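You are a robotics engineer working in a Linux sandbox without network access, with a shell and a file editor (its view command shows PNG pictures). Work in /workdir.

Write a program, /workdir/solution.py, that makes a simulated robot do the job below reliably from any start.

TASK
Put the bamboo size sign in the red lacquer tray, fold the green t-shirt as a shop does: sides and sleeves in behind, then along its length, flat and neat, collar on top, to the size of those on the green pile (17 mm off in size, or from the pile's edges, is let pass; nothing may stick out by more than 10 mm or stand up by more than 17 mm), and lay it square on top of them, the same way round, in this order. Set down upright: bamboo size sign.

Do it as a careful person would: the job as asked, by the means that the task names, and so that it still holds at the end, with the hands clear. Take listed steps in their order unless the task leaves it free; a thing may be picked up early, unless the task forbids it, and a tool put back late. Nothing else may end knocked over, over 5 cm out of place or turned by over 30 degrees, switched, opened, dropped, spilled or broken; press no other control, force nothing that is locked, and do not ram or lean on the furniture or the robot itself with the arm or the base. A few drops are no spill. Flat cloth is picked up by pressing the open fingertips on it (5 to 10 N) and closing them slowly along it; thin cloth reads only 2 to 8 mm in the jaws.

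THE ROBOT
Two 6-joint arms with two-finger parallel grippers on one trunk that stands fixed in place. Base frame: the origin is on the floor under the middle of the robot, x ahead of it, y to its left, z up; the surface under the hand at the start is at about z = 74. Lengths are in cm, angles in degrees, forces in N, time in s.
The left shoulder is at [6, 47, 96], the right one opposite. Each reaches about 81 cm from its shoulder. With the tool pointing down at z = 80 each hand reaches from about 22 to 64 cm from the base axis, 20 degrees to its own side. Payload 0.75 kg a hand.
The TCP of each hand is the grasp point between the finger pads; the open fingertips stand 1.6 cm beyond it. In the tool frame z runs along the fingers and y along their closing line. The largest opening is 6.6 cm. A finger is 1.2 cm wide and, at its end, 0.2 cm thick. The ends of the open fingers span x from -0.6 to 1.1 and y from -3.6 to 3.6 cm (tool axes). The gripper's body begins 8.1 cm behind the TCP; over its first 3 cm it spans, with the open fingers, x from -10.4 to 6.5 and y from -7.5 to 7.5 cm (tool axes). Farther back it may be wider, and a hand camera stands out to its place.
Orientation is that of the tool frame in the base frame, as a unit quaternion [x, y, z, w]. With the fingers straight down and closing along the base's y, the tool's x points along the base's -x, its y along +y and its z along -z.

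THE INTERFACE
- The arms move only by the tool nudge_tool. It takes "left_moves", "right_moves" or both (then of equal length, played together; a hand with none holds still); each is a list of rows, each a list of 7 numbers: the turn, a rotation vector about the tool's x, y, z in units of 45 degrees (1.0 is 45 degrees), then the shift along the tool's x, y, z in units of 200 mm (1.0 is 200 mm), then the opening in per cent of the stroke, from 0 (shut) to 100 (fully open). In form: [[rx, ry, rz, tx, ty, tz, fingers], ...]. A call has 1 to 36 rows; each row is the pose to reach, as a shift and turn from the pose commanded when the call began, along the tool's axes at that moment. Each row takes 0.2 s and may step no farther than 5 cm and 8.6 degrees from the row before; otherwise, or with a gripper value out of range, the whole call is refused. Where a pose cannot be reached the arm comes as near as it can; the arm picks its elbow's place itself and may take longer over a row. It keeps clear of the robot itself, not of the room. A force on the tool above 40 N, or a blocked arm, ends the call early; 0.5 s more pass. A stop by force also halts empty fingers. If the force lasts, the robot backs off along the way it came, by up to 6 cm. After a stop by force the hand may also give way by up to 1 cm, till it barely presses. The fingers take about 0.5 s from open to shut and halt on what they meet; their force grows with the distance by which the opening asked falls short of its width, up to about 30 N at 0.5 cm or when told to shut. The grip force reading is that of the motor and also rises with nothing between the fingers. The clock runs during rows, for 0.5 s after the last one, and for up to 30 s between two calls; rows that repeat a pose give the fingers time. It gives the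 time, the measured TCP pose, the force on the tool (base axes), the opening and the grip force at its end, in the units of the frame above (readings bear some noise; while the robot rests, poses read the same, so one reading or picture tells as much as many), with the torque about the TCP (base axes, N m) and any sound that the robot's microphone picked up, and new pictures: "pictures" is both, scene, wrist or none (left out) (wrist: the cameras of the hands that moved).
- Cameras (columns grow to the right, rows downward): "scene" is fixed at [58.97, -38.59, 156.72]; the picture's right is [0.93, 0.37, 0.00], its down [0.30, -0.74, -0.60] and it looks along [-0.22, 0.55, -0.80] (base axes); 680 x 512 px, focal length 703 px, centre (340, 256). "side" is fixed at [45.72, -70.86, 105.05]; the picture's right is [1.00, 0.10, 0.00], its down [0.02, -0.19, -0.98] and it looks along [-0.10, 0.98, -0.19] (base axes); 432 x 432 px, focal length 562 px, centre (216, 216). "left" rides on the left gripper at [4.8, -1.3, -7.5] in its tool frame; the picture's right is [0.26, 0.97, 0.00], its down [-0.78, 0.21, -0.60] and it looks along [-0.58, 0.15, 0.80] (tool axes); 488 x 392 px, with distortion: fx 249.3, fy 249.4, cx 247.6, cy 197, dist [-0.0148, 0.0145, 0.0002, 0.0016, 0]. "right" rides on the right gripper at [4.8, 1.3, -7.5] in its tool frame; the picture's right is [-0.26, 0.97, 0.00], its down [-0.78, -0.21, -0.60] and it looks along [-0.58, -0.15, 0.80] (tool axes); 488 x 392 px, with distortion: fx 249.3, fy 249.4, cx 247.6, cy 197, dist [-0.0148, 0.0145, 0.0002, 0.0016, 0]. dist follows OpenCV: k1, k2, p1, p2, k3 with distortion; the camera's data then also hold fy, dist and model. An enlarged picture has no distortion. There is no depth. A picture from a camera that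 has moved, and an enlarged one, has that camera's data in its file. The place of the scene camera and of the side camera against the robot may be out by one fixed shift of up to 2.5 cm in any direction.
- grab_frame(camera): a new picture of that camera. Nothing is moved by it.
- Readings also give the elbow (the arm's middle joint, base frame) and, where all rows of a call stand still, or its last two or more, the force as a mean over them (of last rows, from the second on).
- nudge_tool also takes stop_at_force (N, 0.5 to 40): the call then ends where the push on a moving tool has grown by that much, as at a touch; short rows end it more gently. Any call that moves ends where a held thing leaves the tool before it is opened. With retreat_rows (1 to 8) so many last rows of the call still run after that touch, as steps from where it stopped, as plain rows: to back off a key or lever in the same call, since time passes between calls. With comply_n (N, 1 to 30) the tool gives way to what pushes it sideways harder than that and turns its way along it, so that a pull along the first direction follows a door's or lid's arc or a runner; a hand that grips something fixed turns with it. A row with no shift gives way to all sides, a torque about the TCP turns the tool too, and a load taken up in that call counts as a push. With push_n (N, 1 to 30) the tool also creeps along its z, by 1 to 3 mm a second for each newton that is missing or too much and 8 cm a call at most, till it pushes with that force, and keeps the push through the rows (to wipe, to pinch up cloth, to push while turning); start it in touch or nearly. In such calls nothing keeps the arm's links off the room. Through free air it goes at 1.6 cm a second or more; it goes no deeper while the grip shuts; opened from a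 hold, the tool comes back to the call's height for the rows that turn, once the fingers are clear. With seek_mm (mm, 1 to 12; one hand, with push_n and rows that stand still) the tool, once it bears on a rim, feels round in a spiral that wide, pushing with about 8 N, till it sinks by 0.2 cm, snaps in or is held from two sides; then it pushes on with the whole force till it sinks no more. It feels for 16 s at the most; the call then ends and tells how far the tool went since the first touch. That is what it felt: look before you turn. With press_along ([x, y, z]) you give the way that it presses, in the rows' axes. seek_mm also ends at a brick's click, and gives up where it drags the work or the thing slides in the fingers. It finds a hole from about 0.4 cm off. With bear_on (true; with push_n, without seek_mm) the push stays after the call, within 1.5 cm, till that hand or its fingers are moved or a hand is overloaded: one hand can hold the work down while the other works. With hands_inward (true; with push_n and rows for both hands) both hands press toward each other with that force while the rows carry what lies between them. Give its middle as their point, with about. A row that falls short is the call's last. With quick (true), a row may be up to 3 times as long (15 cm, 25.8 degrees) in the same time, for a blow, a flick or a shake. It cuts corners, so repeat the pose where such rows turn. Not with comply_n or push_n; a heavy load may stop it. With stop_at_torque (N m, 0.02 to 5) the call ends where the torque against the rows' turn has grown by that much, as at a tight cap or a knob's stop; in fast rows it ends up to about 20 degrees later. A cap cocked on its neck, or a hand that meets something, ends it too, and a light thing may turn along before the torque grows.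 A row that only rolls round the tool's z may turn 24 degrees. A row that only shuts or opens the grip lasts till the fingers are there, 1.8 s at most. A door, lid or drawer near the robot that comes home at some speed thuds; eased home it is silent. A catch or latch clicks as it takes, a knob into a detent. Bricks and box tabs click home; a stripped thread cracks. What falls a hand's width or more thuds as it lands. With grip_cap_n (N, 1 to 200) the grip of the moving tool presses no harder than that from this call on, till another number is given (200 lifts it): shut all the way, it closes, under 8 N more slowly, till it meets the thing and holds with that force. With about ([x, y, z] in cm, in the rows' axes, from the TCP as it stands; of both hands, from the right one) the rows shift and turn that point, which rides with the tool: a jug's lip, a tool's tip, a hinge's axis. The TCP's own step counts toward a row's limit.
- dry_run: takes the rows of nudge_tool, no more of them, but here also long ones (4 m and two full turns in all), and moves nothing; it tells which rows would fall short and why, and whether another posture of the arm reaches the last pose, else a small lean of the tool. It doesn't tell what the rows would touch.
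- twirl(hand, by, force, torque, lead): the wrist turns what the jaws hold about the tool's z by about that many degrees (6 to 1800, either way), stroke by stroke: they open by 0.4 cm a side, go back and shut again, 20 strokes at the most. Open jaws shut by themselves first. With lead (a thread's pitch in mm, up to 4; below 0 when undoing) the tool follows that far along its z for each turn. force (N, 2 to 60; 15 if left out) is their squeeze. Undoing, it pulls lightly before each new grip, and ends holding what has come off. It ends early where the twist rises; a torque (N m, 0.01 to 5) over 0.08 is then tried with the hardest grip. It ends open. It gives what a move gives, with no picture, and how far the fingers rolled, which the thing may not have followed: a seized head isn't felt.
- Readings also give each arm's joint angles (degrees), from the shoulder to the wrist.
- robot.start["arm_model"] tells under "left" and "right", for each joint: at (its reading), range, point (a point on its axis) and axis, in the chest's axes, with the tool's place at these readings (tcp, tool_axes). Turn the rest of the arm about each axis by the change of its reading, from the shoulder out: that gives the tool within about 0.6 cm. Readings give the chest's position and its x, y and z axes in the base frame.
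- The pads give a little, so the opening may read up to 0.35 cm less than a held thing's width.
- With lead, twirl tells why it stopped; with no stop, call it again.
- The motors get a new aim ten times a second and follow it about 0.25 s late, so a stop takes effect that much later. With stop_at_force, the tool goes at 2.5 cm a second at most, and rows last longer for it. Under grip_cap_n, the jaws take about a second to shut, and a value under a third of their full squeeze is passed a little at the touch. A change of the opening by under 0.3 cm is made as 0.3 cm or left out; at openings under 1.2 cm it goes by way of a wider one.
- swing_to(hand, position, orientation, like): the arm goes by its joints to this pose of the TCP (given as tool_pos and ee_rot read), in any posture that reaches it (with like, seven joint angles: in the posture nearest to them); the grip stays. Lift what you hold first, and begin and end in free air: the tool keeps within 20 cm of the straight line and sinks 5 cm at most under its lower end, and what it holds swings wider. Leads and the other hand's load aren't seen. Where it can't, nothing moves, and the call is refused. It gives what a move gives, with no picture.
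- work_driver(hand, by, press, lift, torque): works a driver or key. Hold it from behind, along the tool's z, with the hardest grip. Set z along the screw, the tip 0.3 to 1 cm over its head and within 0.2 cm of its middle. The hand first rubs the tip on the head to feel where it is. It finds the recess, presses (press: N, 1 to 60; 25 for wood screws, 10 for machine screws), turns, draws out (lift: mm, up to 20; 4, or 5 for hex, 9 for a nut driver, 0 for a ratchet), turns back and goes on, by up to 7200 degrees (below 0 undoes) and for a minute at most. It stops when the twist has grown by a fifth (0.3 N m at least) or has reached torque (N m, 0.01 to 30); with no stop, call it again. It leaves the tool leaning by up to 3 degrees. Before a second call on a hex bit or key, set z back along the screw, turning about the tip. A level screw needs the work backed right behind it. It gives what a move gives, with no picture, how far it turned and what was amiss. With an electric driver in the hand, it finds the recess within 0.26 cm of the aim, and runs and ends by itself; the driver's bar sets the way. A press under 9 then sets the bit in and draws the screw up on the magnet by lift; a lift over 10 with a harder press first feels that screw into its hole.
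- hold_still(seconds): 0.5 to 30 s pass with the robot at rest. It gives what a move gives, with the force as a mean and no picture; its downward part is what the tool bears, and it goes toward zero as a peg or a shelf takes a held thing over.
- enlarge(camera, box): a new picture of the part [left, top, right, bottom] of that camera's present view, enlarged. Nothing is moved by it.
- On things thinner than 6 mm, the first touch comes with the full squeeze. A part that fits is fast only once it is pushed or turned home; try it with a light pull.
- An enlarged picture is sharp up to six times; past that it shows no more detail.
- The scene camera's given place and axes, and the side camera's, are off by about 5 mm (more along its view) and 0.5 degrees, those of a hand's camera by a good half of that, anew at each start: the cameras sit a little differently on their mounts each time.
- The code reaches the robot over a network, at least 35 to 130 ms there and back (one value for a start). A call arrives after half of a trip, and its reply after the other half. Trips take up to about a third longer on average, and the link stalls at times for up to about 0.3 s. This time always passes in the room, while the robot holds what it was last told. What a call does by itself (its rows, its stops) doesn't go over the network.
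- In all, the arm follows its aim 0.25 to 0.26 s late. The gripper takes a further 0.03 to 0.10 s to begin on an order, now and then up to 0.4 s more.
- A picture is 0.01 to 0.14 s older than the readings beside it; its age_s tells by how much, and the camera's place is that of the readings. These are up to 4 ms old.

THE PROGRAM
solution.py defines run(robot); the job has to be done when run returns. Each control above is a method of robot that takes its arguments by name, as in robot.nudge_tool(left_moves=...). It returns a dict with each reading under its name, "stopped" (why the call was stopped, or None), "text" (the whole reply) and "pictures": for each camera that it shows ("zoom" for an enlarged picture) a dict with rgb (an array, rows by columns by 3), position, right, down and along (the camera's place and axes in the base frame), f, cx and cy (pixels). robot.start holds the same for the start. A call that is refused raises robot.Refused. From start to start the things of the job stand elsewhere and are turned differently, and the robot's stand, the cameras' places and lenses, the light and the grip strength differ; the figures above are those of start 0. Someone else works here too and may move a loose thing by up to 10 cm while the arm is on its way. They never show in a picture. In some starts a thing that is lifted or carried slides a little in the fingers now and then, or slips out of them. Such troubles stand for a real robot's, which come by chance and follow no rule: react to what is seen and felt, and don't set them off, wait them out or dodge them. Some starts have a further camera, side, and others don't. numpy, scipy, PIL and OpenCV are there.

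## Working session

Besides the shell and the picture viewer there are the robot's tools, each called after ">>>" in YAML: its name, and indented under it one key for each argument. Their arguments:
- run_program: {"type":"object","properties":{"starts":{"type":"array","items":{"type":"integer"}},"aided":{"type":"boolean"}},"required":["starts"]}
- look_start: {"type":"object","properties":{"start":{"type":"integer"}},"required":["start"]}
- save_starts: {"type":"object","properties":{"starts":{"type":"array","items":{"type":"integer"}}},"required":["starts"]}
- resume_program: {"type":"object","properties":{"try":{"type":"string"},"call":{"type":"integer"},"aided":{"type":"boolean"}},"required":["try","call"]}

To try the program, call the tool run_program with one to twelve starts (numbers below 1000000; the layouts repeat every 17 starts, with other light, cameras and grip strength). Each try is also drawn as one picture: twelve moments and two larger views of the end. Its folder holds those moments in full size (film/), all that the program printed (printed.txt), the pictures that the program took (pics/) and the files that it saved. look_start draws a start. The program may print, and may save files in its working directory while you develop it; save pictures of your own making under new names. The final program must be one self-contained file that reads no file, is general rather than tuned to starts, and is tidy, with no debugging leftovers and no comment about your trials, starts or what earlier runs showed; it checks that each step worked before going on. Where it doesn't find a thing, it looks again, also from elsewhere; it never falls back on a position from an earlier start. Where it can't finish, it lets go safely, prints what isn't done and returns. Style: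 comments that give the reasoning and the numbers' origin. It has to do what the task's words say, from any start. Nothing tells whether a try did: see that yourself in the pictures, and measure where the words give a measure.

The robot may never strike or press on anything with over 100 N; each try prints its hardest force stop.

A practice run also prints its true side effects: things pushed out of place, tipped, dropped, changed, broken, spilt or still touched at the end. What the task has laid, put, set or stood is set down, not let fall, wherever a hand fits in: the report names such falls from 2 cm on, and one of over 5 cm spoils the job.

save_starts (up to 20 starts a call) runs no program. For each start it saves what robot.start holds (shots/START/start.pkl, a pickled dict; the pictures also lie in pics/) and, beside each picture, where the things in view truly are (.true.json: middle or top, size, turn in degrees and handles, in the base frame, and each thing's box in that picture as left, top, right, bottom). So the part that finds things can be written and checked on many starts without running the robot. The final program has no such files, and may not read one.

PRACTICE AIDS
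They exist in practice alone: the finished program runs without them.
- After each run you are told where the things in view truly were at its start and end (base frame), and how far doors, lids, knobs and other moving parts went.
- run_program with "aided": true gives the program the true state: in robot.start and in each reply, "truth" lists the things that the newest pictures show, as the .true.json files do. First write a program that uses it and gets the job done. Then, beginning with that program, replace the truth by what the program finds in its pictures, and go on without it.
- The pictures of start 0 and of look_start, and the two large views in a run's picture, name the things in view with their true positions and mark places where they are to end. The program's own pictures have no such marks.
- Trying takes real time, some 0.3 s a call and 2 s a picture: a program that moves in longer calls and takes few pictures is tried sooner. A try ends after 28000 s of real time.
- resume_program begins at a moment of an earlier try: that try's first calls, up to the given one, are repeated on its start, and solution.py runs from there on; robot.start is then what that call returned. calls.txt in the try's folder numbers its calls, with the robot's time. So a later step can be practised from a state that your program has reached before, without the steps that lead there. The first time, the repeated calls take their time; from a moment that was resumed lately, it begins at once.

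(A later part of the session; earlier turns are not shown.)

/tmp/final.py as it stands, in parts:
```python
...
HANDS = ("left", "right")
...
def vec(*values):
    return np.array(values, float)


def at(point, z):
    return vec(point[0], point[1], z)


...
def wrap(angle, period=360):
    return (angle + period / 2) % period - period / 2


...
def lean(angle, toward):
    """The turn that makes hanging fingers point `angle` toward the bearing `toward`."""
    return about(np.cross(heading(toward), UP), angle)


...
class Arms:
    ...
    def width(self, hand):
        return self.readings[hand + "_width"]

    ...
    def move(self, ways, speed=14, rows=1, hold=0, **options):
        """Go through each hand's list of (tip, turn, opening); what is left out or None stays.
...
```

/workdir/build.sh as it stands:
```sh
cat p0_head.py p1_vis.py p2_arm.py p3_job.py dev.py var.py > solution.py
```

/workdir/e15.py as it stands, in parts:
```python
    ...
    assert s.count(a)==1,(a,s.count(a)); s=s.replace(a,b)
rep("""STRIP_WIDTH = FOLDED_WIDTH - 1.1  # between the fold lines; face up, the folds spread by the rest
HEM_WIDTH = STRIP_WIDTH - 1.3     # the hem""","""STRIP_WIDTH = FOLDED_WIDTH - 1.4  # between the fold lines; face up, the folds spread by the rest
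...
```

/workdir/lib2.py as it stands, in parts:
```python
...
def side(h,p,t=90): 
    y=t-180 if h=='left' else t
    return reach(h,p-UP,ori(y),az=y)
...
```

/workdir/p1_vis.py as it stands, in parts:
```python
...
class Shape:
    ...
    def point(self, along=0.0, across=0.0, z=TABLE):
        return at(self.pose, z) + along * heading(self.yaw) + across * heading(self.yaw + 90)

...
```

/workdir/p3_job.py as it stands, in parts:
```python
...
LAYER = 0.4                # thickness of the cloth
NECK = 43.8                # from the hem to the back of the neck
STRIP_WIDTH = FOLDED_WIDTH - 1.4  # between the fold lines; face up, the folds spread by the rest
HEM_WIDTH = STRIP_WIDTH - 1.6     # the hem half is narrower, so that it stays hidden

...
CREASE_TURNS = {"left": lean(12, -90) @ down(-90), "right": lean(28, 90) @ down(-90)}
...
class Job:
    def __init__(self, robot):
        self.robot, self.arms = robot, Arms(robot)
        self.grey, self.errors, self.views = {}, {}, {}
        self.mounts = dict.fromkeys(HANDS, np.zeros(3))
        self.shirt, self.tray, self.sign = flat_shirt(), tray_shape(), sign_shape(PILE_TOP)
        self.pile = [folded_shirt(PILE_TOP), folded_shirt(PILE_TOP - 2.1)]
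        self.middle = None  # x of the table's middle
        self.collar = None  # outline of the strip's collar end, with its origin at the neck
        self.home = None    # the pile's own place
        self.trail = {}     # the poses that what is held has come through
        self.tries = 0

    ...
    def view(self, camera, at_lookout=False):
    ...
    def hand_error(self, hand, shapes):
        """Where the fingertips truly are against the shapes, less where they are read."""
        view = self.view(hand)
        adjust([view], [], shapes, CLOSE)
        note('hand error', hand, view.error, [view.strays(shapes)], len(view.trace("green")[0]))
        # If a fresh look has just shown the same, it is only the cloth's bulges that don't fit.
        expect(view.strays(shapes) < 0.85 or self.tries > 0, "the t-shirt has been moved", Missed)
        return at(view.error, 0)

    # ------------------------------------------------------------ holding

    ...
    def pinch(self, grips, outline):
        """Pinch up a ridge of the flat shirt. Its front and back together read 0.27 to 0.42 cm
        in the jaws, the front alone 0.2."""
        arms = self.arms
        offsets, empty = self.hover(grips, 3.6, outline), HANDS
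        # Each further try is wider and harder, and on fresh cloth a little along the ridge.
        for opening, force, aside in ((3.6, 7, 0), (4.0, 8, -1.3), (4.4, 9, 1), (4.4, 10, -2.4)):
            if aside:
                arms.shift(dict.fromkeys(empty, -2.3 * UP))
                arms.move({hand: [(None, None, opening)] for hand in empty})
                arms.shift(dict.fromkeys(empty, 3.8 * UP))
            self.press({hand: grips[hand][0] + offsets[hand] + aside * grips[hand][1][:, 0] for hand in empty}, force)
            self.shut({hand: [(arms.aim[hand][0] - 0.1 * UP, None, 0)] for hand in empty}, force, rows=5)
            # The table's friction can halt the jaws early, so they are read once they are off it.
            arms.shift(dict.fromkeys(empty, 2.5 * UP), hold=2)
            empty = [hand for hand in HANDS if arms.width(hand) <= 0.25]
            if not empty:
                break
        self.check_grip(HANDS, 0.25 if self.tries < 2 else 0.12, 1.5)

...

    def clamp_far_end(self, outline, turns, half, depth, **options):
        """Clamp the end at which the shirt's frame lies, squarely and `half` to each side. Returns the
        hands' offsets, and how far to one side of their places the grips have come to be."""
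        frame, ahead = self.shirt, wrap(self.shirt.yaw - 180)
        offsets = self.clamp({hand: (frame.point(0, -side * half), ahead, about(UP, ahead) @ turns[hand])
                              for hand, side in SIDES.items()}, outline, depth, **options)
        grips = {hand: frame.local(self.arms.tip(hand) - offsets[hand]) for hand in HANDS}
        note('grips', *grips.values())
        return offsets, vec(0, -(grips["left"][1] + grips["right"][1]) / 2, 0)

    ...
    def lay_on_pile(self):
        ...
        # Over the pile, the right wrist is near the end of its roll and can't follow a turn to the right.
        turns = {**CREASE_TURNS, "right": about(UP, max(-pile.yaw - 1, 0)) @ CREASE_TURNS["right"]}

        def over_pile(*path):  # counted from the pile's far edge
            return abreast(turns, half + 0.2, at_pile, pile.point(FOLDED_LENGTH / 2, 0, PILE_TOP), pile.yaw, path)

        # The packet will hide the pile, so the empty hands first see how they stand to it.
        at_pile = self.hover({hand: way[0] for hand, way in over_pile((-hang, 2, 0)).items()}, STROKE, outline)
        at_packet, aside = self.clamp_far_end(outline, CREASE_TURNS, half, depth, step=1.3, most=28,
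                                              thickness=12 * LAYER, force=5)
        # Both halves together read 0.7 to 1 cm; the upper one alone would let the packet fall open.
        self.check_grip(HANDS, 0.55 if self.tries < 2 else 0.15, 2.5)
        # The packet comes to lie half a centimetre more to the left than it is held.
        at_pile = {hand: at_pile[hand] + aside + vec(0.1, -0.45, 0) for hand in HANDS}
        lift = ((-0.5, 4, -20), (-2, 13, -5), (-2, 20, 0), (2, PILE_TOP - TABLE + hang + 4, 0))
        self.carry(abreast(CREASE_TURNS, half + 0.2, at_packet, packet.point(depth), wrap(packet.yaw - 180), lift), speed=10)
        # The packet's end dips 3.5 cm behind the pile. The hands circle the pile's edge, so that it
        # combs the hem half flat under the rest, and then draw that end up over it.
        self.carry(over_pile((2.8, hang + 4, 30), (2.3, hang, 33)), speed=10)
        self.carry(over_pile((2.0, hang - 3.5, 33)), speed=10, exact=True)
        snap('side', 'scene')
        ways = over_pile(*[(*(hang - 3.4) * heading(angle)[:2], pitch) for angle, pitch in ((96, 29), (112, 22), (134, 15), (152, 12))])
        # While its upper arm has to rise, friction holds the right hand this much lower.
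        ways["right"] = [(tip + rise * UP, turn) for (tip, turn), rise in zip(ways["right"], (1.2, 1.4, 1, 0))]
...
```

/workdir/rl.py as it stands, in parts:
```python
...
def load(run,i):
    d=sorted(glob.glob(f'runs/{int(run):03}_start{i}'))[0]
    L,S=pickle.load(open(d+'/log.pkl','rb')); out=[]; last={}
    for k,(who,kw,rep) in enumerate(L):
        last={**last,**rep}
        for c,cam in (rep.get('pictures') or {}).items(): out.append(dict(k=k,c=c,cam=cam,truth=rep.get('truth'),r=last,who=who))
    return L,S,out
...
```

View /workdir/v/a.jpg

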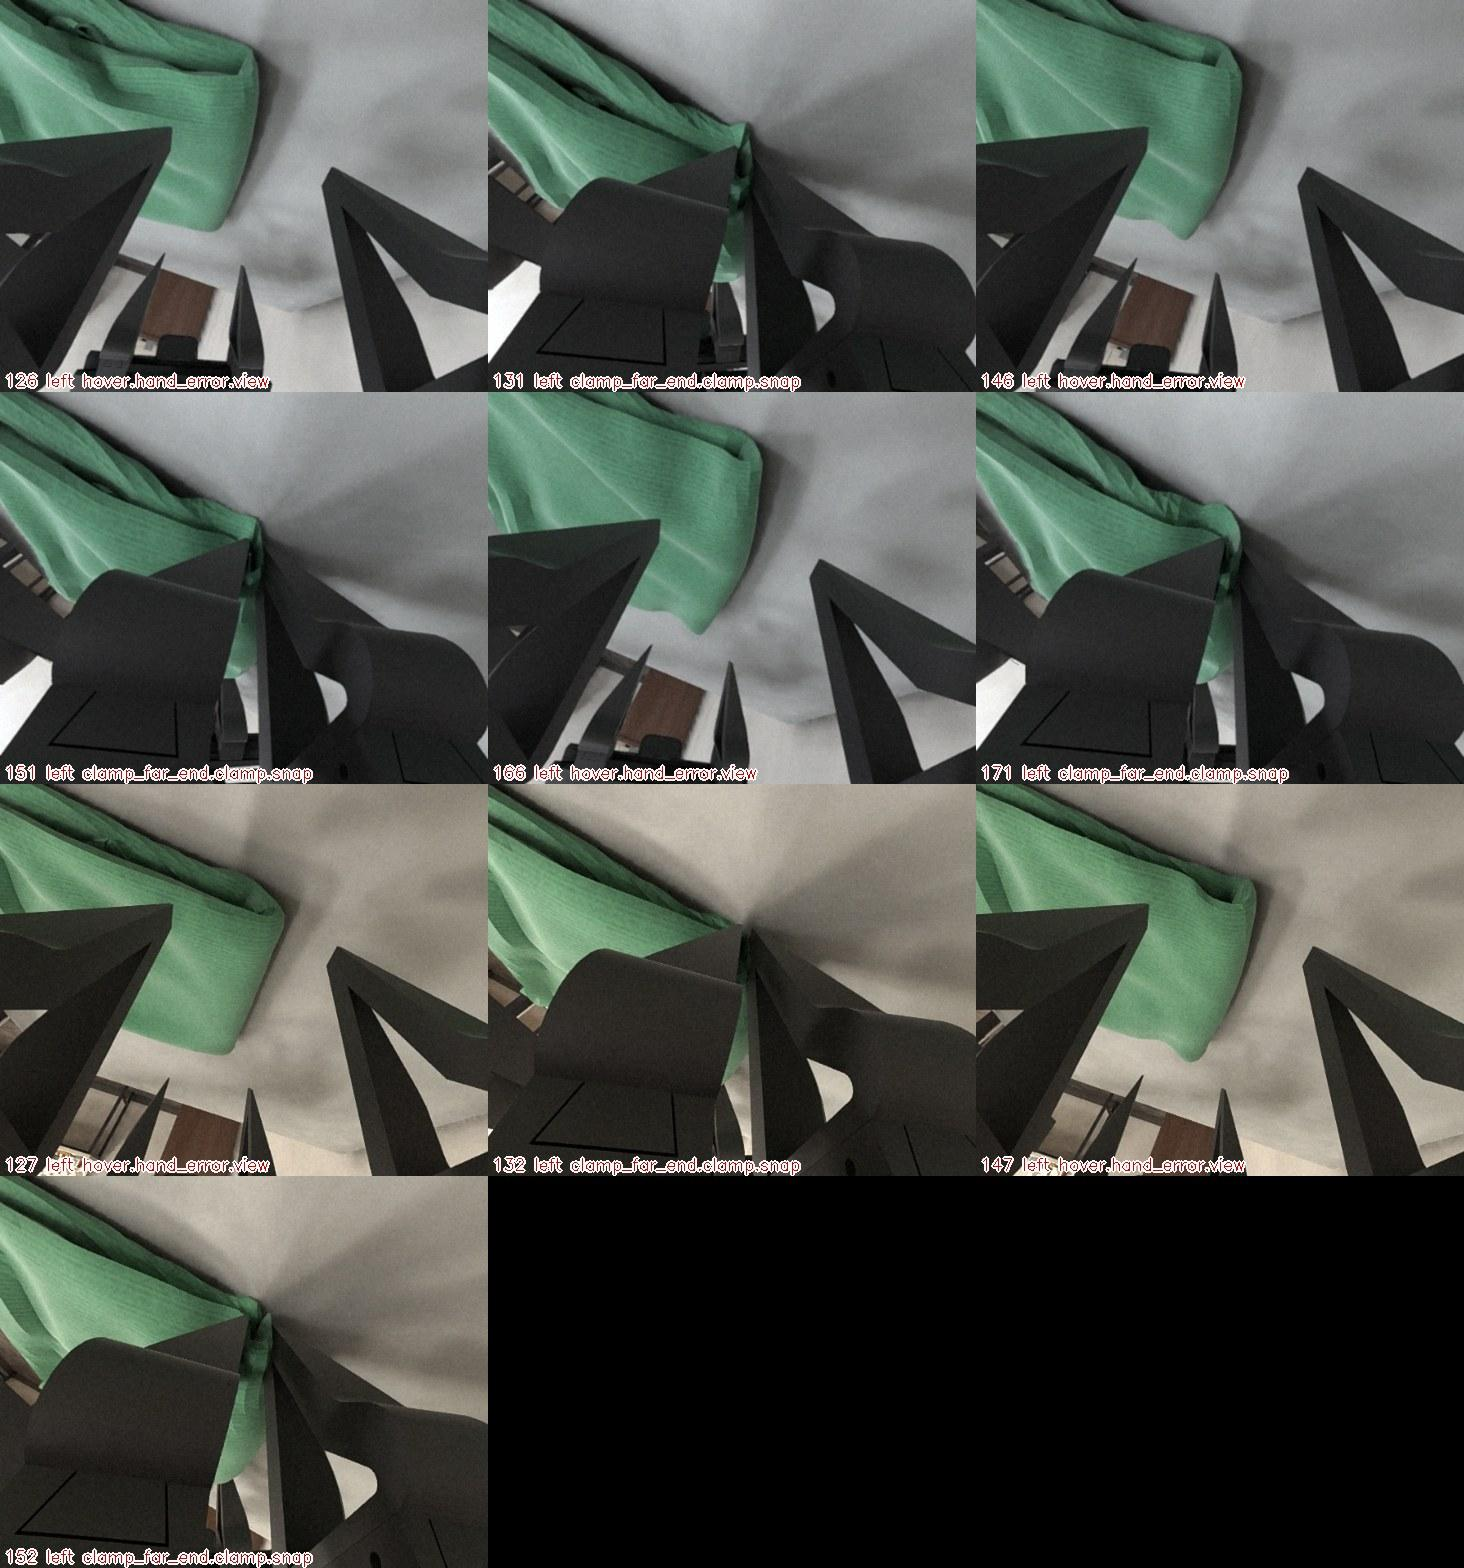

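```bash
cd /workdir && python3 t56.py 24 | tail -14; python3 t56.py 22,23 | tail -2; S=13 python3 ends.py 24 4 push_pile.look:left:-1
```

```text
 start  far0  far1    wh    ws   wh2   ws2   pk0   pk1    sL    sR    tL    tR    kL    kR    hL    hR    fL    fR   cuL   cuR    fw    nw
[[720.    7.2   8.4  16.1  17.1  16.5  16.8  17.3  17.2   2.7  -0.4   2.2  -0.7   0.2  -2.1   2.6  -2.2   3.3  -2.    7.8  -3.5  17.6  16.8]
 [722.    6.9   8.9  16.1  16.7  15.9  16.9  16.   17.8   0.3  -0.9  -0.2  -1.6   0.2  -3.3   2.5  -4.4   1.   -5.7   6.5  -5.7  16.1  16.1]
 [918.    6.6   8.6  16.4  17.6  15.9  17.8  17.5  16.9   1.   -1.4   0.7  -0.9   0.2  -5.6   3.2  -3.8   2.5  -5.3   5.3  -5.1  18.9  16.2]
 [920.    7.2   8.4  16.   16.7  16.   17.1  17.2  17.5  -0.   -0.3   0.6   0.1   1.3  -1.6   5.3  -3.5   6.2  -3.6   5.5  -5.6  17.5  16.2]
 [922.    7.5   8.5  15.6  17.1  15.9  16.6  16.3  17.1   3.1   0.7   2.4   0.1   1.1  -1.4   1.9  -3.2   2.5  -3.2   6.6  -5.3  16.9  16.6]
 [925.    6.    8.5  15.9  17.9  16.6  17.9  17.3  18.9   0.8  -1.6   1.2  -2.5   0.4  -2.9   1.5  -4.9   1.8  -4.8   5.3  -5.5  17.7  16.9]
 [926.    6.9   8.8  15.2  16.8  15.9  16.7  17.   16.8   1.1  -0.4   1.2  -1.7   1.1  -2.3   2.7  -5.2   4.1  -4.6   6.1  -5.7  17.5  15.8]
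 [928.    7.4   8.6  15.9  17.1  15.7  17.1  16.8  17.9   2.1  -0.    1.6  -0.3   0.4  -1.    2.3  -3.2   2.8  -3.6   6.   -4.1  18.6  17. ]
 [930.    7.    8.2  15.6  16.7  15.8  16.2  16.6  16.9   1.6  -0.6   1.1  -0.8  -0.9  -1.8   0.5  -3.2   0.8  -3.5   6.3  -5.3  18.1  15.9]
 [932.    7.4   8.3  15.6  17.7  16.   17.6  17.3  17.9   2.8   0.1   1.7  -0.8   0.1  -1.3   2.2  -1.6   1.9  -2.6   5.3  -5.8  17.5  16.8]
 [934.    7.    8.8  16.7  17.3  15.4  17.5  17.5  17.8   0.6  -0.2   0.1  -0.6  -0.1  -4.7   4.3  -3.3   3.6  -5.    5.1  -5.1  19.6  16.5]]
 [888.8   7.    8.5  15.9  17.2  16.   17.1  17.   17.5   1.5  -0.5   1.1  -0.9   0.3  -2.6   2.6  -3.5   2.7  -4.    6.   -5.2  17.8  16.4]
 [179.2   0.4   0.2   0.4   0.4   0.3   0.5   0.5   0.6   1.    0.6   0.8   0.7   0.6   1.4   1.2   1.    1.5   1.1   0.7   0.7   0.9   0.4]
 [758.8   7.    8.8  16.7  17.7  16.6  17.6  18.1  17.7   1.4  -1.9   1.4  -1.9   1.3  -2.9   4.1  -3.8   4.2  -4.5   5.2  -4.6  18.6  17. ]
 [149.    0.8   0.4   0.5   0.7   0.6   0.8   0.7   0.8   0.7   1.1   0.9   1.4   1.    1.5   1.4   1.5   2.    1.7   1.4   1.5   1.5   0.8]
```

View /workdir/v/a.jpg

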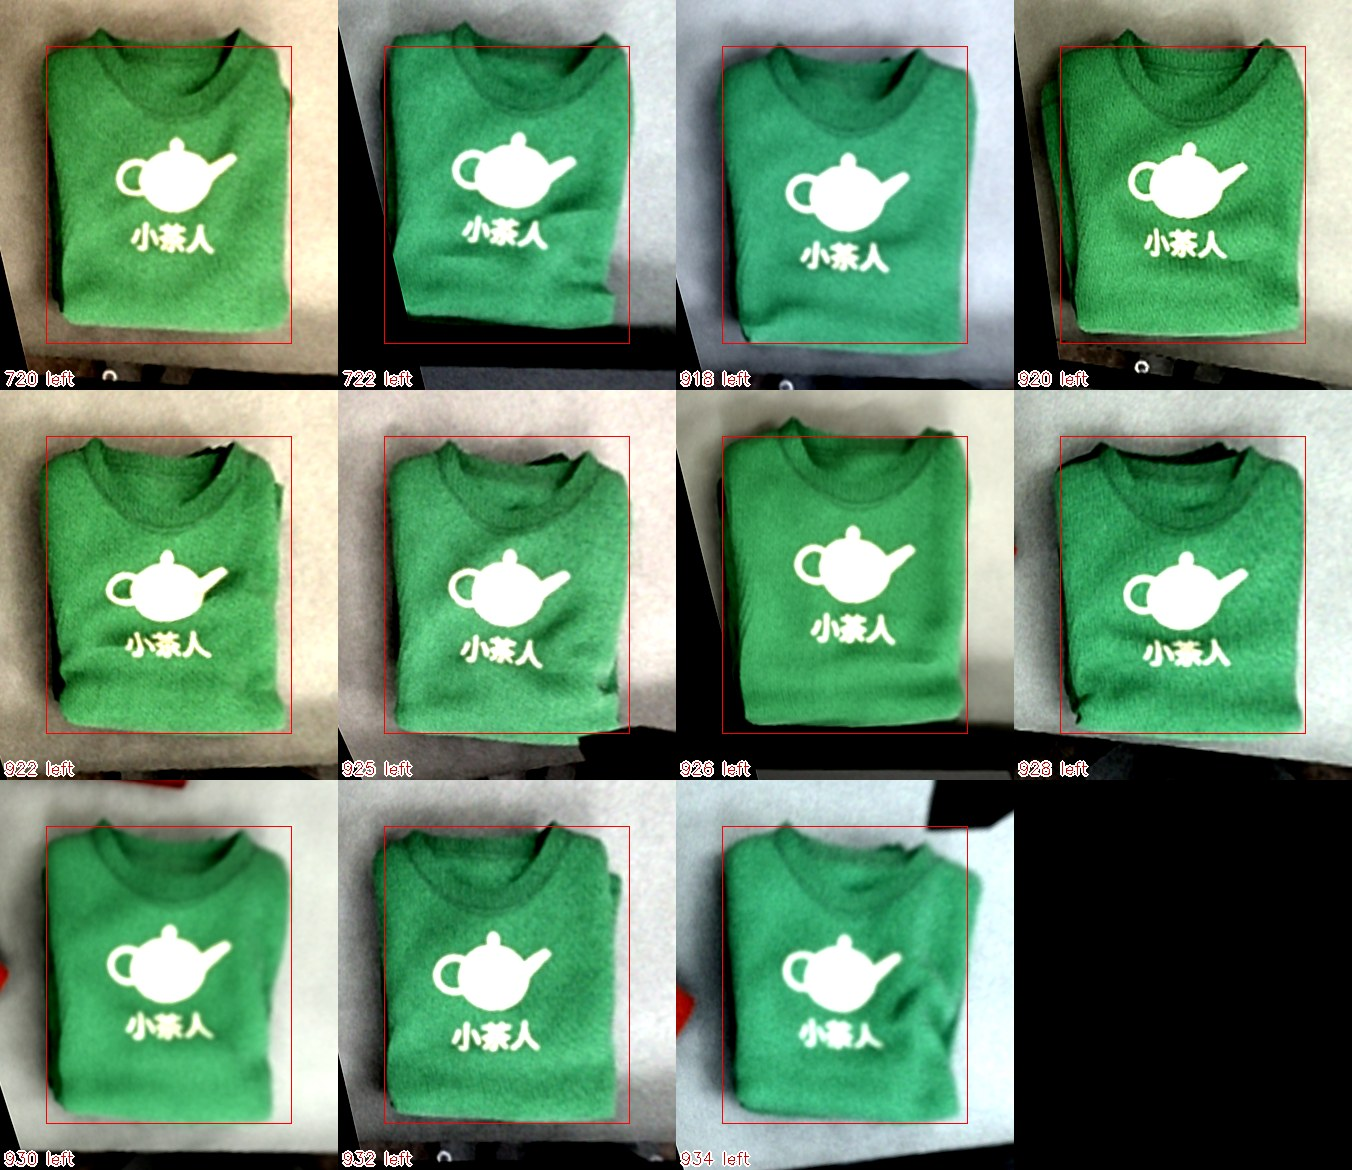

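```bash
cd /workdir && cp p3_job.py old/p3_job_024.py && cat > e17.py <<'EOF'
s=open('p3_job.py').read()
def rep(a,b):
    global s
    assert s.count(a)==1,(a,s.count(a)); s=s.replace(a,b)
rep("FOLDED_WIDTH - 1.4  #","FOLDED_WIDTH - 1.1  #")
rep("STRIP_WIDTH - 1.6     #","STRIP_WIDTH - 1.4     #")
rep("""        self.mounts = dict.fromkeys(HANDS, np.zeros(3))
""","""        self.mounts = dict.fromkeys(HANDS, np.zeros(3))
        self.pitches = {}   # how far each hand was last seen to be pitched off its reading
""")
rep("""        return at(view.error, 0)

    # ---""","""        self.pitches[hand] = view.error[4]
        return at(view.error, 0)

    # ---""")
rep("""together read 0.27 to 0.42 cm
        in the jaws, the front alone 0.2.""","""together read 0.3 to 0.45 cm
        in the jaws, the front alone 0.2 to 0.27.""")
rep("""        # Each further try is wider""","""        # Fingertips that are a degree out of level take the front alone. The wrists give by 0.4.
        arms.move({hand: [(None, lean(self.pitches[hand] - 0.4, 0) @ arms.aim[hand][1])] for hand in HANDS})
        # Each further try is wider""")
rep("if arms.width(hand) <= 0.25]","if arms.width(hand) < 0.28]")
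rep("""    def clamp_far_end(self, outline, turns, half, depth, **options):
        \"\"\"Clamp the end at which the shirt's frame lies, squarely and `half` to each side. Returns the
        hands' offsets, and how far to one side of their places the grips have come to be.\"\"\"""",
"""    def clamp_far_end(self, outline, turns, half, depth, to_right=0, **options):
        \"\"\"Clamp the end at which the shirt's frame lies, squarely and `half` to each side. Returns the
        hands' offsets, and how far to one side of its middle the two grips have come to be.\"\"\"""")
rep("frame.point(0, -side * half)","frame.point(0, to_right - side * half)")
rep("""        at_packet, aside = self.clamp_far_end(outline, CREASE_TURNS, half, depth, step=1.3, most=28,
                                              thickness=12 * LAYER, force=5)""",
"""        # Turned like this, the fingers of both hands end 0.7 cm to the left of their TCP.
        at_packet, aside = self.clamp_far_end(outline, CREASE_TURNS, half, depth, to_right=0.7,
                                              step=1.3, most=28, thickness=12 * LAYER, force=5)""")
rep("""        at_pile = {hand: at_pile[hand] + aside + vec(0.1, -0.45, 0) for hand in HANDS}""",
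"""        at_pile = {hand: at_pile[hand] + aside + vec(0, -0.45, 0) for hand in HANDS}""")
rep("at_packet, packet.point(depth), wrap(packet.yaw - 180), lift), speed=10)","at_packet, packet.point(depth) + aside, wrap(packet.yaw - 180), lift), speed=10)")
open('p3_job.py','w').write(s)
EOF
python3 e17.py && sh build.sh && python3 mock.py q 0 8 10; python3 - <<'EOF'
import pickle,numpy as np
R=pickle.load(open('/workdir/t61.pkl','rb')); Q=R[(R[:,0]==0)&(R[:,1]==1)&(R[:,9]<.29)]
print([(int(q[3]),round(q[5]+q[7],1).item(),q[9].item()) for q in Q])
EOF
```

```text
0 sim time 186 {'move_sign l wall': 1.3, 'turn_strip l platform': 1.7, 'fold_in_half l table': 0.9, 'fold_in_half r table': 1.5, 'lay_on_pile hands': 1.7, 'lay_on_pile l pile': 1.0}
8 sim time 187 {'turn_shirt l platform': 1.1, 'turn_shirt r platform': 1.3, 'turn_strip l platform': 1.7, 'fold_in_half l table': 0.9, 'fold_in_half r table': 1.5, 'fetch_pile l platform': 1.7, 'lay_on_pile hands': 1.7, 'lay_on_pile l jump': 1.4, 'lay_on_pile l pile': 1.6}
10 sim time 185 {'fold_in_half l table': 0.9, 'fold_in_half l pile': 0.5, 'fold_in_half r table': 1.5, 'lay_on_pile hands': 1.7, 'lay_on_pile l pile': 0.6}
[(211, 1.2, 0.2), (309, -0.5, 0.26), (315, 1.0, 0.28), (411, -1.4, 0.21), (517, 2.0, 0.19), (619, 1.5, 0.17), (717, -1.1, 0.2), (724, 2.1, 0.2), (717, -1.2, 0.22), (724, 1.4, 0.21), (819, -1.4, 0.28), (823, 0.8, 0.21), (717, -1.3, 0.21), (925, 1.8, 0.2)]
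```

>>> run_program:
  starts: [717,411,724,517,619,819,925,211,722,922,926,823]
  aided: true

```text
start 717: the program ran to its end; ended at 196 s after 177 calls; force stops 0; side effects: none; picture: runs/025_start717/film.png
truly, at the start (base frame, cm): bamboo size sign middle [33.2, 32.7, 80.9], turned -82.0 degrees; red lacquer tray top [57.6, 32.3, 74.5], turned -81.0 degrees; green t-shirt middle [47.0, -6.0, 74.2], its own corners (two of the hem, then the upper outer ends) [[25.9, 13.2, 74.2], [22.1, -19.9, 74.2], [55.6, -32.3, 74.3], [61.2, 17.8, 74.3]], the middle of its top edge [67.2, -8.2, 74.2], 100% lying open; folded green t-shirt middle [33.5, 33.0, 77.1], turned -86.0 degrees; folded green t-shirt middle [34.8, 32.5, 75.0], turned -89.0 degrees; tea towel middle [37.4, 58.1, 75.4], its own corners [[40.0, 56.5, 74.1], [45.5, 52.7, 74.1], [32.6, 50.9, 74.1], [26.9, 67.8, 74.7]], 37% lying open; lacquer tray middle [57.6, 32.3, 74.6], turned -81.0 degrees
truly, at the end (base frame, cm): bamboo size sign middle [57.8, 32.9, 77.2], turned -84.0 degrees; red lacquer tray top [57.6, 32.3, 74.5], turned -81.0 degrees; green t-shirt middle [34.6, 32.0, 79.3], its own corners (two of the hem, then the upper outer ends) [[44.2, 34.1, 78.6], [43.6, 26.6, 78.6], [40.4, 34.1, 78.9], [40.8, 27.4, 79.6]], the middle of its top edge [45.8, 32.7, 78.1], 29% lying open; folded green t-shirt middle [34.3, 32.7, 77.1], turned -92.0 degrees; folded green t-shirt middle [35.6, 32.3, 75.0], turned -93.0 degrees
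Not done: lay the t-shirt square on the pile; the t-shirt doesn't lie square on the pile.

start 411: the program ran to its end; ended at 209 s after 182 calls; force stops 0; side effects: none; picture: runs/025_start411/film.png
truly, at the start (base frame, cm): bamboo size sign middle [33.2, 32.7, 80.9], turned -82.0 degrees; red lacquer tray top [57.6, 32.3, 74.5], turned -81.0 degrees; green t-shirt middle [47.0, -6.0, 74.2], its own corners (two of the hem, then the upper outer ends) [[25.9, 13.2, 74.2], [22.1, -19.9, 74.2], [55.6, -32.3, 74.3], [61.2, 17.8, 74.3]], the middle of its top edge [67.2, -8.2, 74.2], 100% lying open; folded green t-shirt middle [33.5, 33.0, 77.1], turned -86.0 degrees; folded green t-shirt middle [34.8, 32.5, 75.0], turned -89.0 degrees; lacquer tray middle [57.6, 32.3, 74.6], turned -81.0 degrees; tea towel middle [37.4, 58.1, 75.4], its own corners [[40.0, 56.5, 74.1], [45.5, 52.7, 74.1], [32.6, 50.9, 74.1], [26.9, 67.8, 74.7]], 37% lying open
truly, at the end (base frame, cm): bamboo size sign middle [57.9, 32.3, 77.2], turned -86.0 degrees; red lacquer tray top [57.6, 32.3, 74.5], turned -81.0 degrees; green t-shirt middle [33.4, 32.4, 79.3], its own corners (two of the hem, then the upper outer ends) [[43.2, 39.5, 78.6], [41.1, 27.1, 78.8], [39.7, 35.3, 79.0], [39.4, 28.0, 80.2]], the middle of its top edge [45.5, 31.2, 78.3], 31% lying open; folded green t-shirt middle [34.2, 32.4, 77.1], turned -92.0 degrees; folded green t-shirt middle [35.4, 32.0, 75.0], turned -92.0 degrees

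start 724: the program ran to its end; ended at 207 s after 174 calls; force stops 0; side effects: none; picture: runs/025_start724/film.png
truly, at the start (base frame, cm): bamboo size sign middle [37.9, 29.6, 80.9], turned -79.0 degrees; red lacquer tray top [62.3, 30.3, 74.5], turned -81.0 degrees; green t-shirt middle [51.0, -12.2, 74.2], its own corners (two of the hem, then the upper outer ends) [[30.7, 7.8, 74.2], [25.6, -25.1, 74.2], [58.4, -38.8, 74.2], [66.2, 11.0, 74.3]], the middle of its top edge [71.1, -15.3, 74.2], 100% lying open; folded green t-shirt middle [38.1, 29.9, 77.1], turned -83.0 degrees; folded green t-shirt middle [39.5, 29.7, 75.0], turned -86.0 degrees; lacquer tray middle [62.3, 30.3, 74.6], turned -81.0 degrees; tea towel middle [42.4, 53.1, 75.4], its own corners [[45.0, 51.5, 74.1], [50.5, 47.7, 74.1], [37.6, 45.9, 74.1], [31.9, 62.8, 74.7]], 37% lying open
truly, at the end (base frame, cm): bamboo size sign middle [62.5, 30.3, 77.2], turned -82.0 degrees; red lacquer tray top [62.3, 30.3, 74.5], turned -81.0 degrees; green t-shirt middle [34.8, 29.0, 79.3], its own corners (two of the hem, then the upper outer ends) [[44.6, 31.5, 79.3], [45.0, 26.9, 78.6], [36.6, 35.9, 79.6], [40.0, 23.6, 79.6]], the middle of its top edge [46.2, 30.5, 78.5], 27% lying open; folded green t-shirt middle [37.1, 29.7, 77.1], turned -84.0 degrees; folded green t-shirt middle [39.0, 30.5, 75.0], turned -84.0 degrees

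start 517: the program ran to its end; ended at 200 s after 175 calls; force stops 0; side effects: none; picture: runs/025_start517/film.png
truly, at the start (base frame, cm): bamboo size sign middle [33.0, 31.4, 80.9], turned -90.0 degrees; red lacquer tray top [62.0, 36.7, 74.5], turned -90.0 degrees; green t-shirt middle [45.7, -7.1, 74.2], its own corners (two of the hem, then the upper outer ends) [[25.3, 12.9, 74.2], [20.3, -20.0, 74.2], [53.2, -33.8, 74.3], [60.9, 16.1, 74.3]], the middle of its top edge [65.8, -10.2, 74.2], 100% lying open; folded green t-shirt middle [33.3, 31.7, 77.1], turned -94.0 degrees; folded green t-shirt middle [34.3, 30.4, 75.0], turned -97.0 degrees; lacquer tray middle [62.0, 36.7, 74.6], turned -90.0 degrees; tea towel middle [37.4, 58.1, 75.4], its own corners [[40.0, 56.5, 74.1], [45.5, 52.7, 74.1], [32.6, 50.9, 74.1], [26.9, 67.8, 74.7]], 37% lying open
truly, at the end (base frame, cm): bamboo size sign middle [62.3, 36.1, 77.2], turned -82.0 degrees; red lacquer tray top [62.0, 36.7, 74.5], turned -90.0 degrees; green t-shirt middle [31.6, 31.3, 79.3], its own corners (two of the hem, then the upper outer ends) [[42.7, 31.9, 78.4], [39.9, 25.9, 78.8], [33.8, 37.6, 79.3], [34.8, 25.7, 79.7]], the middle of its top edge [43.4, 29.3, 78.3], 28% lying open; folded green t-shirt middle [34.1, 30.8, 77.1], turned -100.0 degrees; folded green t-shirt middle [35.1, 29.8, 75.0], turned -101.0 degrees

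start 619: the program ran to its end; ended at 194 s after 175 calls; force stops 0; side effects: none; picture: runs/025_start619/film.png
truly, at the start (base frame, cm): bamboo size sign middle [33.0, 31.4, 80.9], turned -90.0 degrees; red lacquer tray top [62.0, 36.7, 74.5], turned -90.0 degrees; green t-shirt middle [45.7, -7.1, 74.2], its own corners (two of the hem, then the upper outer ends) [[25.3, 12.9, 74.2], [20.3, -20.0, 74.2], [53.2, -33.8, 74.3], [60.9, 16.1, 74.3]], the middle of its top edge [65.8, -10.2, 74.2], 100% lying open; folded green t-shirt middle [33.3, 31.7, 77.1], turned -94.0 degrees; folded green t-shirt middle [34.3, 30.4, 75.0], turned -97.0 degrees; lacquer tray middle [62.0, 36.7, 74.6], turned -90.0 degrees; tea towel middle [37.4, 58.1, 75.4], its own corners [[40.0, 56.5, 74.1], [45.5, 52.7, 74.1], [32.6, 50.9, 74.1], [26.9, 67.8, 74.7]], 37% lying open
truly, at the end (base frame, cm): bamboo size sign middle [61.9, 36.9, 77.2], turned -91.0 degrees; red lacquer tray top [62.0, 36.7, 74.5], turned -90.0 degrees; green t-shirt middle [32.8, 31.3, 79.2], its own corners (two of the hem, then the upper outer ends) [[45.3, 39.8, 77.9], [40.5, 24.2, 78.9], [35.6, 34.1, 78.6], [39.7, 27.5, 79.4]], the middle of its top edge [43.7, 28.4, 78.3], 30% lying open; folded green t-shirt middle [34.1, 30.7, 77.1], turned -100.0 degrees; folded green t-shirt middle [35.1, 29.7, 75.0], turned -101.0 degrees

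start 819: the program ran to its end; ended at 194 s after 173 calls; force stops 0; side effects: none; picture: runs/025_start819/film.png
truly, at the start (base frame, cm): bamboo size sign middle [33.2, 32.7, 80.9], turned -82.0 degrees; red lacquer tray top [57.6, 32.3, 74.5], turned -81.0 degrees; green t-shirt middle [47.0, -6.0, 74.2], its own corners (two of the hem, then the upper outer ends) [[25.9, 13.2, 74.2], [22.1, -19.9, 74.2], [55.6, -32.3, 74.3], [61.2, 17.8, 74.3]], the middle of its top edge [67.2, -8.2, 74.2], 100% lying open; folded green t-shirt middle [33.5, 33.0, 77.1], turned -86.0 degrees; folded green t-shirt middle [34.8, 32.5, 75.0], turned -89.0 degrees; lacquer tray middle [57.6, 32.3, 74.6], turned -81.0 degrees; tea towel middle [37.4, 58.1, 75.4], its own corners [[40.0, 56.5, 74.1], [45.5, 52.7, 74.1], [32.6, 50.9, 74.1], [26.9, 67.8, 74.7]], 37% lying open
truly, at the end (base frame, cm): bamboo size sign middle [57.5, 32.8, 77.2], turned -84.0 degrees; red lacquer tray top [57.6, 32.3, 74.5], turned -81.0 degrees; green t-shirt middle [33.3, 32.2, 79.3], its own corners (two of the hem, then the upper outer ends) [[43.7, 39.0, 78.3], [43.3, 26.4, 79.1], [35.9, 36.6, 78.7], [39.2, 27.9, 79.8]], the middle of its top edge [44.7, 31.5, 78.5], 28% lying open; folded green t-shirt middle [34.5, 32.1, 77.1], turned -92.0 degrees; folded green t-shirt middle [35.7, 31.7, 75.0], turned -93.0 degrees

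start 925: the program ran to its end; ended at 201 s after 174 calls; force stops 0; side effects: none; picture: runs/025_start925/film.png
truly, at the start (base frame, cm): bamboo size sign middle [33.0, 31.4, 80.9], turned -90.0 degrees; red lacquer tray top [62.0, 36.7, 74.5], turned -90.0 degrees; green t-shirt middle [45.7, -7.1, 74.2], its own corners (two of the hem, then the upper outer ends) [[25.3, 12.9, 74.2], [20.3, -20.0, 74.2], [53.2, -33.8, 74.3], [60.9, 16.1, 74.3]], the middle of its top edge [65.8, -10.2, 74.2], 100% lying open; folded green t-shirt middle [33.3, 31.7, 77.1], turned -94.0 degrees; folded green t-shirt middle [34.3, 30.4, 75.0], turned -97.0 degrees; lacquer tray middle [62.0, 36.7, 74.6], turned -90.0 degrees; tea towel middle [37.4, 58.1, 75.4], its own corners [[40.0, 56.5, 74.1], [45.5, 52.7, 74.1], [32.6, 50.9, 74.1], [26.9, 67.8, 74.7]], 37% lying open
truly, at the end (base frame, cm): bamboo size sign middle [62.6, 36.4, 77.2], turned -80.0 degrees; red lacquer tray top [62.0, 36.7, 74.5], turned -90.0 degrees; green t-shirt middle [32.0, 30.7, 79.4], its own corners (two of the hem, then the upper outer ends) [[43.4, 32.3, 79.2], [40.0, 25.8, 79.0], [35.2, 35.0, 79.2], [37.7, 24.9, 80.2]], the middle of its top edge [43.2, 27.9, 78.3], 27% lying open; folded green t-shirt middle [34.1, 30.7, 77.1], turned -100.0 degrees; folded green t-shirt middle [35.1, 29.6, 75.0], turned -101.0 degrees

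start 211: the program ran to its end; ended at 209 s after 183 calls; force stops 0; side effects: none; picture: runs/025_start211/film.png
truly, at the start (base frame, cm): bamboo size sign middle [33.0, 31.4, 80.9], turned -90.0 degrees; red lacquer tray top [62.0, 36.7, 74.5], turned -90.0 degrees; green t-shirt middle [45.7, -7.1, 74.2], its own corners (two of the hem, then the upper outer ends) [[25.3, 12.9, 74.2], [20.3, -20.0, 74.2], [53.2, -33.8, 74.3], [60.9, 16.1, 74.3]], the middle of its top edge [65.8, -10.2, 74.2], 100% lying open; folded green t-shirt middle [33.3, 31.7, 77.1], turned -94.0 degrees; folded green t-shirt middle [34.3, 30.4, 75.0], turned -97.0 degrees; lacquer tray middle [62.0, 36.7, 74.6], turned -90.0 degrees; tea towel middle [37.4, 58.1, 75.4], its own corners [[40.0, 56.5, 74.1], [45.5, 52.7, 74.1], [32.6, 50.9, 74.1], [26.9, 67.8, 74.7]], 37% lying open
truly, at the end (base frame, cm): bamboo size sign middle [61.3, 36.5, 77.2], turned -92.0 degrees; red lacquer tray top [62.0, 36.7, 74.5], turned -90.0 degrees; green t-shirt middle [31.9, 31.2, 79.3], its own corners (two of the hem, then the upper outer ends) [[44.0, 33.3, 78.7], [40.4, 25.3, 78.6], [36.3, 35.7, 79.2], [35.3, 26.2, 79.5]], the middle of its top edge [43.1, 29.5, 78.5], 28% lying open; folded green t-shirt middle [34.2, 30.7, 77.1], turned -99.0 degrees; folded green t-shirt middle [35.2, 29.7, 75.0], turned -101.0 degrees

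start 722: the program ran to its end; ended at 218 s after 190 calls; force stops 0; side effects: none; picture: runs/025_start722/film.png
truly, at the start (base frame, cm): bamboo size sign middle [28.7, 32.2, 80.9], turned -86.0 degrees; red lacquer tray top [55.6, 29.4, 74.5], turned -85.0 degrees; green t-shirt middle [41.5, -6.7, 74.2], its own corners (two of the hem, then the upper outer ends) [[18.7, 10.4, 74.2], [18.0, -22.9, 74.2], [52.5, -32.2, 74.3], [53.5, 18.3, 74.3]], the middle of its top edge [61.8, -7.1, 74.2], 100% lying open; folded green t-shirt middle [29.1, 32.6, 77.1], turned -90.0 degrees; folded green t-shirt middle [30.1, 31.7, 75.0], turned -92.0 degrees; lacquer tray middle [55.6, 29.4, 74.6], turned -85.0 degrees; tea towel middle [32.4, 58.1, 75.4], its own corners [[35.0, 56.5, 74.1], [40.5, 52.7, 74.1], [27.6, 50.9, 74.1], [21.9, 67.8, 74.7]], 37% lying open
truly, at the end (base frame, cm): bamboo size sign middle [56.3, 29.5, 77.2], turned -83.0 degrees; red lacquer tray top [55.6, 29.4, 74.5], turned -85.0 degrees; green t-shirt middle [30.0, 32.4, 79.3], its own corners (two of the hem, then the upper outer ends) [[40.0, 36.3, 78.9], [39.8, 26.1, 78.7], [32.8, 38.4, 79.1], [35.5, 28.9, 79.3]], the middle of its top edge [41.1, 31.9, 78.3], 29% lying open; folded green t-shirt middle [30.3, 32.5, 77.1], turned -89.0 degrees; folded green t-shirt middle [31.4, 32.4, 75.0], turned -89.0 degrees

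start 922: the program ran to its end; ended at 201 s after 174 calls; force stops 0; side effects: none; picture: runs/025_start922/film.png
truly, at the start (base frame, cm): bamboo size sign middle [33.1, 30.3, 80.9], turned -85.0 degrees; red lacquer tray top [62.0, 31.5, 74.5], turned -59.0 degrees; green t-shirt middle [47.4, -6.9, 74.2], its own corners (two of the hem, then the upper outer ends) [[26.2, 12.2, 74.2], [22.6, -20.9, 74.2], [56.1, -33.2, 74.3], [61.3, 16.9, 74.2]], the middle of its top edge [67.6, -9.1, 74.2], 100% lying open; folded green t-shirt middle [33.4, 30.6, 77.1], turned -89.0 degrees; folded green t-shirt middle [34.5, 29.9, 75.0], turned -91.0 degrees; lacquer tray middle [62.0, 31.5, 74.6], turned -59.0 degrees; tea towel middle [37.4, 58.1, 75.4], its own corners [[40.0, 56.5, 74.1], [45.5, 52.7, 74.1], [32.6, 50.9, 74.1], [26.9, 67.8, 74.7]], 37% lying open
truly, at the end (base frame, cm): bamboo size sign middle [62.8, 31.2, 77.2], turned -59.0 degrees; red lacquer tray top [62.0, 31.5, 74.5], turned -59.0 degrees; green t-shirt middle [32.7, 31.7, 79.3], its own corners (two of the hem, then the upper outer ends) [[42.9, 35.4, 78.6], [41.9, 27.8, 79.0], [35.5, 36.4, 79.1], [37.7, 26.5, 79.7]], the middle of its top edge [44.2, 30.6, 78.3], 28% lying open; folded green t-shirt middle [34.1, 31.3, 77.1], turned -92.0 degrees; folded green t-shirt middle [35.2, 31.3, 75.0], turned -92.0 degrees

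start 926: the program ran to its end; ended at 201 s after 173 calls; force stops 0; side effects: none; picture: runs/025_start926/film.png
truly, at the start (base frame, cm): bamboo size sign middle [28.7, 32.2, 80.9], turned -86.0 degrees; red lacquer tray top [55.6, 29.4, 74.5], turned -85.0 degrees; green t-shirt middle [41.5, -6.7, 74.2], its own corners (two of the hem, then the upper outer ends) [[18.7, 10.4, 74.2], [18.0, -22.9, 74.2], [52.5, -32.2, 74.3], [53.5, 18.3, 74.3]], the middle of its top edge [61.8, -7.1, 74.2], 100% lying open; folded green t-shirt middle [29.1, 32.6, 77.1], turned -90.0 degrees; folded green t-shirt middle [30.1, 31.7, 75.0], turned -92.0 degrees; tea towel middle [32.4, 58.1, 75.4], its own corners [[35.0, 56.5, 74.1], [40.5, 52.7, 74.1], [27.6, 50.9, 74.1], [21.9, 67.8, 74.7]], 37% lying open; lacquer tray middle [55.6, 29.4, 74.6], turned -85.0 degrees
truly, at the end (base frame, cm): bamboo size sign middle [55.9, 30.0, 77.2], turned -82.0 degrees; red lacquer tray top [55.6, 29.4, 74.5], turned -85.0 degrees; green t-shirt middle [29.3, 31.9, 79.4], its own corners (two of the hem, then the upper outer ends) [[38.9, 34.7, 79.1], [39.2, 29.0, 78.6], [30.0, 38.2, 79.2], [35.3, 27.0, 79.8]], the middle of its top edge [40.8, 32.8, 78.3], 27% lying open; folded green t-shirt middle [30.3, 32.1, 77.1], turned -89.0 degrees; folded green t-shirt middle [31.6, 32.2, 75.0], turned -89.0 degrees

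start 823: the program ran to its end; ended at 197 s after 175 calls; force stops 0; side effects: none; picture: runs/025_start823/film.png
truly, at the start (base frame, cm): bamboo size sign middle [33.0, 31.4, 80.9], turned -90.0 degrees; red lacquer tray top [62.0, 36.7, 74.5], turned -90.0 degrees; green t-shirt middle [45.7, -7.1, 74.2], its own corners (two of the hem, then the upper outer ends) [[25.3, 12.9, 74.2], [20.3, -20.0, 74.2], [53.2, -33.8, 74.3], [60.9, 16.1, 74.3]], the middle of its top edge [65.8, -10.2, 74.2], 100% lying open; folded green t-shirt middle [33.3, 31.7, 77.1], turned -94.0 degrees; folded green t-shirt middle [34.3, 30.4, 75.0], turned -97.0 degrees; lacquer tray middle [62.0, 36.7, 74.6], turned -90.0 degrees; tea towel middle [37.4, 58.1, 75.4], its own corners [[40.0, 56.5, 74.1], [45.5, 52.7, 74.1], [32.6, 50.9, 74.1], [26.9, 67.8, 74.7]], 37% lying open
truly, at the end (base frame, cm): bamboo size sign middle [61.0, 36.7, 77.2], turned -92.0 degrees; red lacquer tray top [62.0, 36.7, 74.5], turned -90.0 degrees; green t-shirt middle [32.4, 31.3, 79.3], its own corners (two of the hem, then the upper outer ends) [[44.7, 32.6, 79.5], [42.0, 26.1, 79.1], [33.3, 37.7, 79.1], [35.7, 25.5, 79.8]], the middle of its top edge [43.4, 29.3, 79.3], 27% lying open; folded green t-shirt middle [34.0, 31.0, 77.1], turned -99.0 degrees; folded green t-shirt middle [35.0, 30.0, 75.0], turned -101.0 degrees
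```

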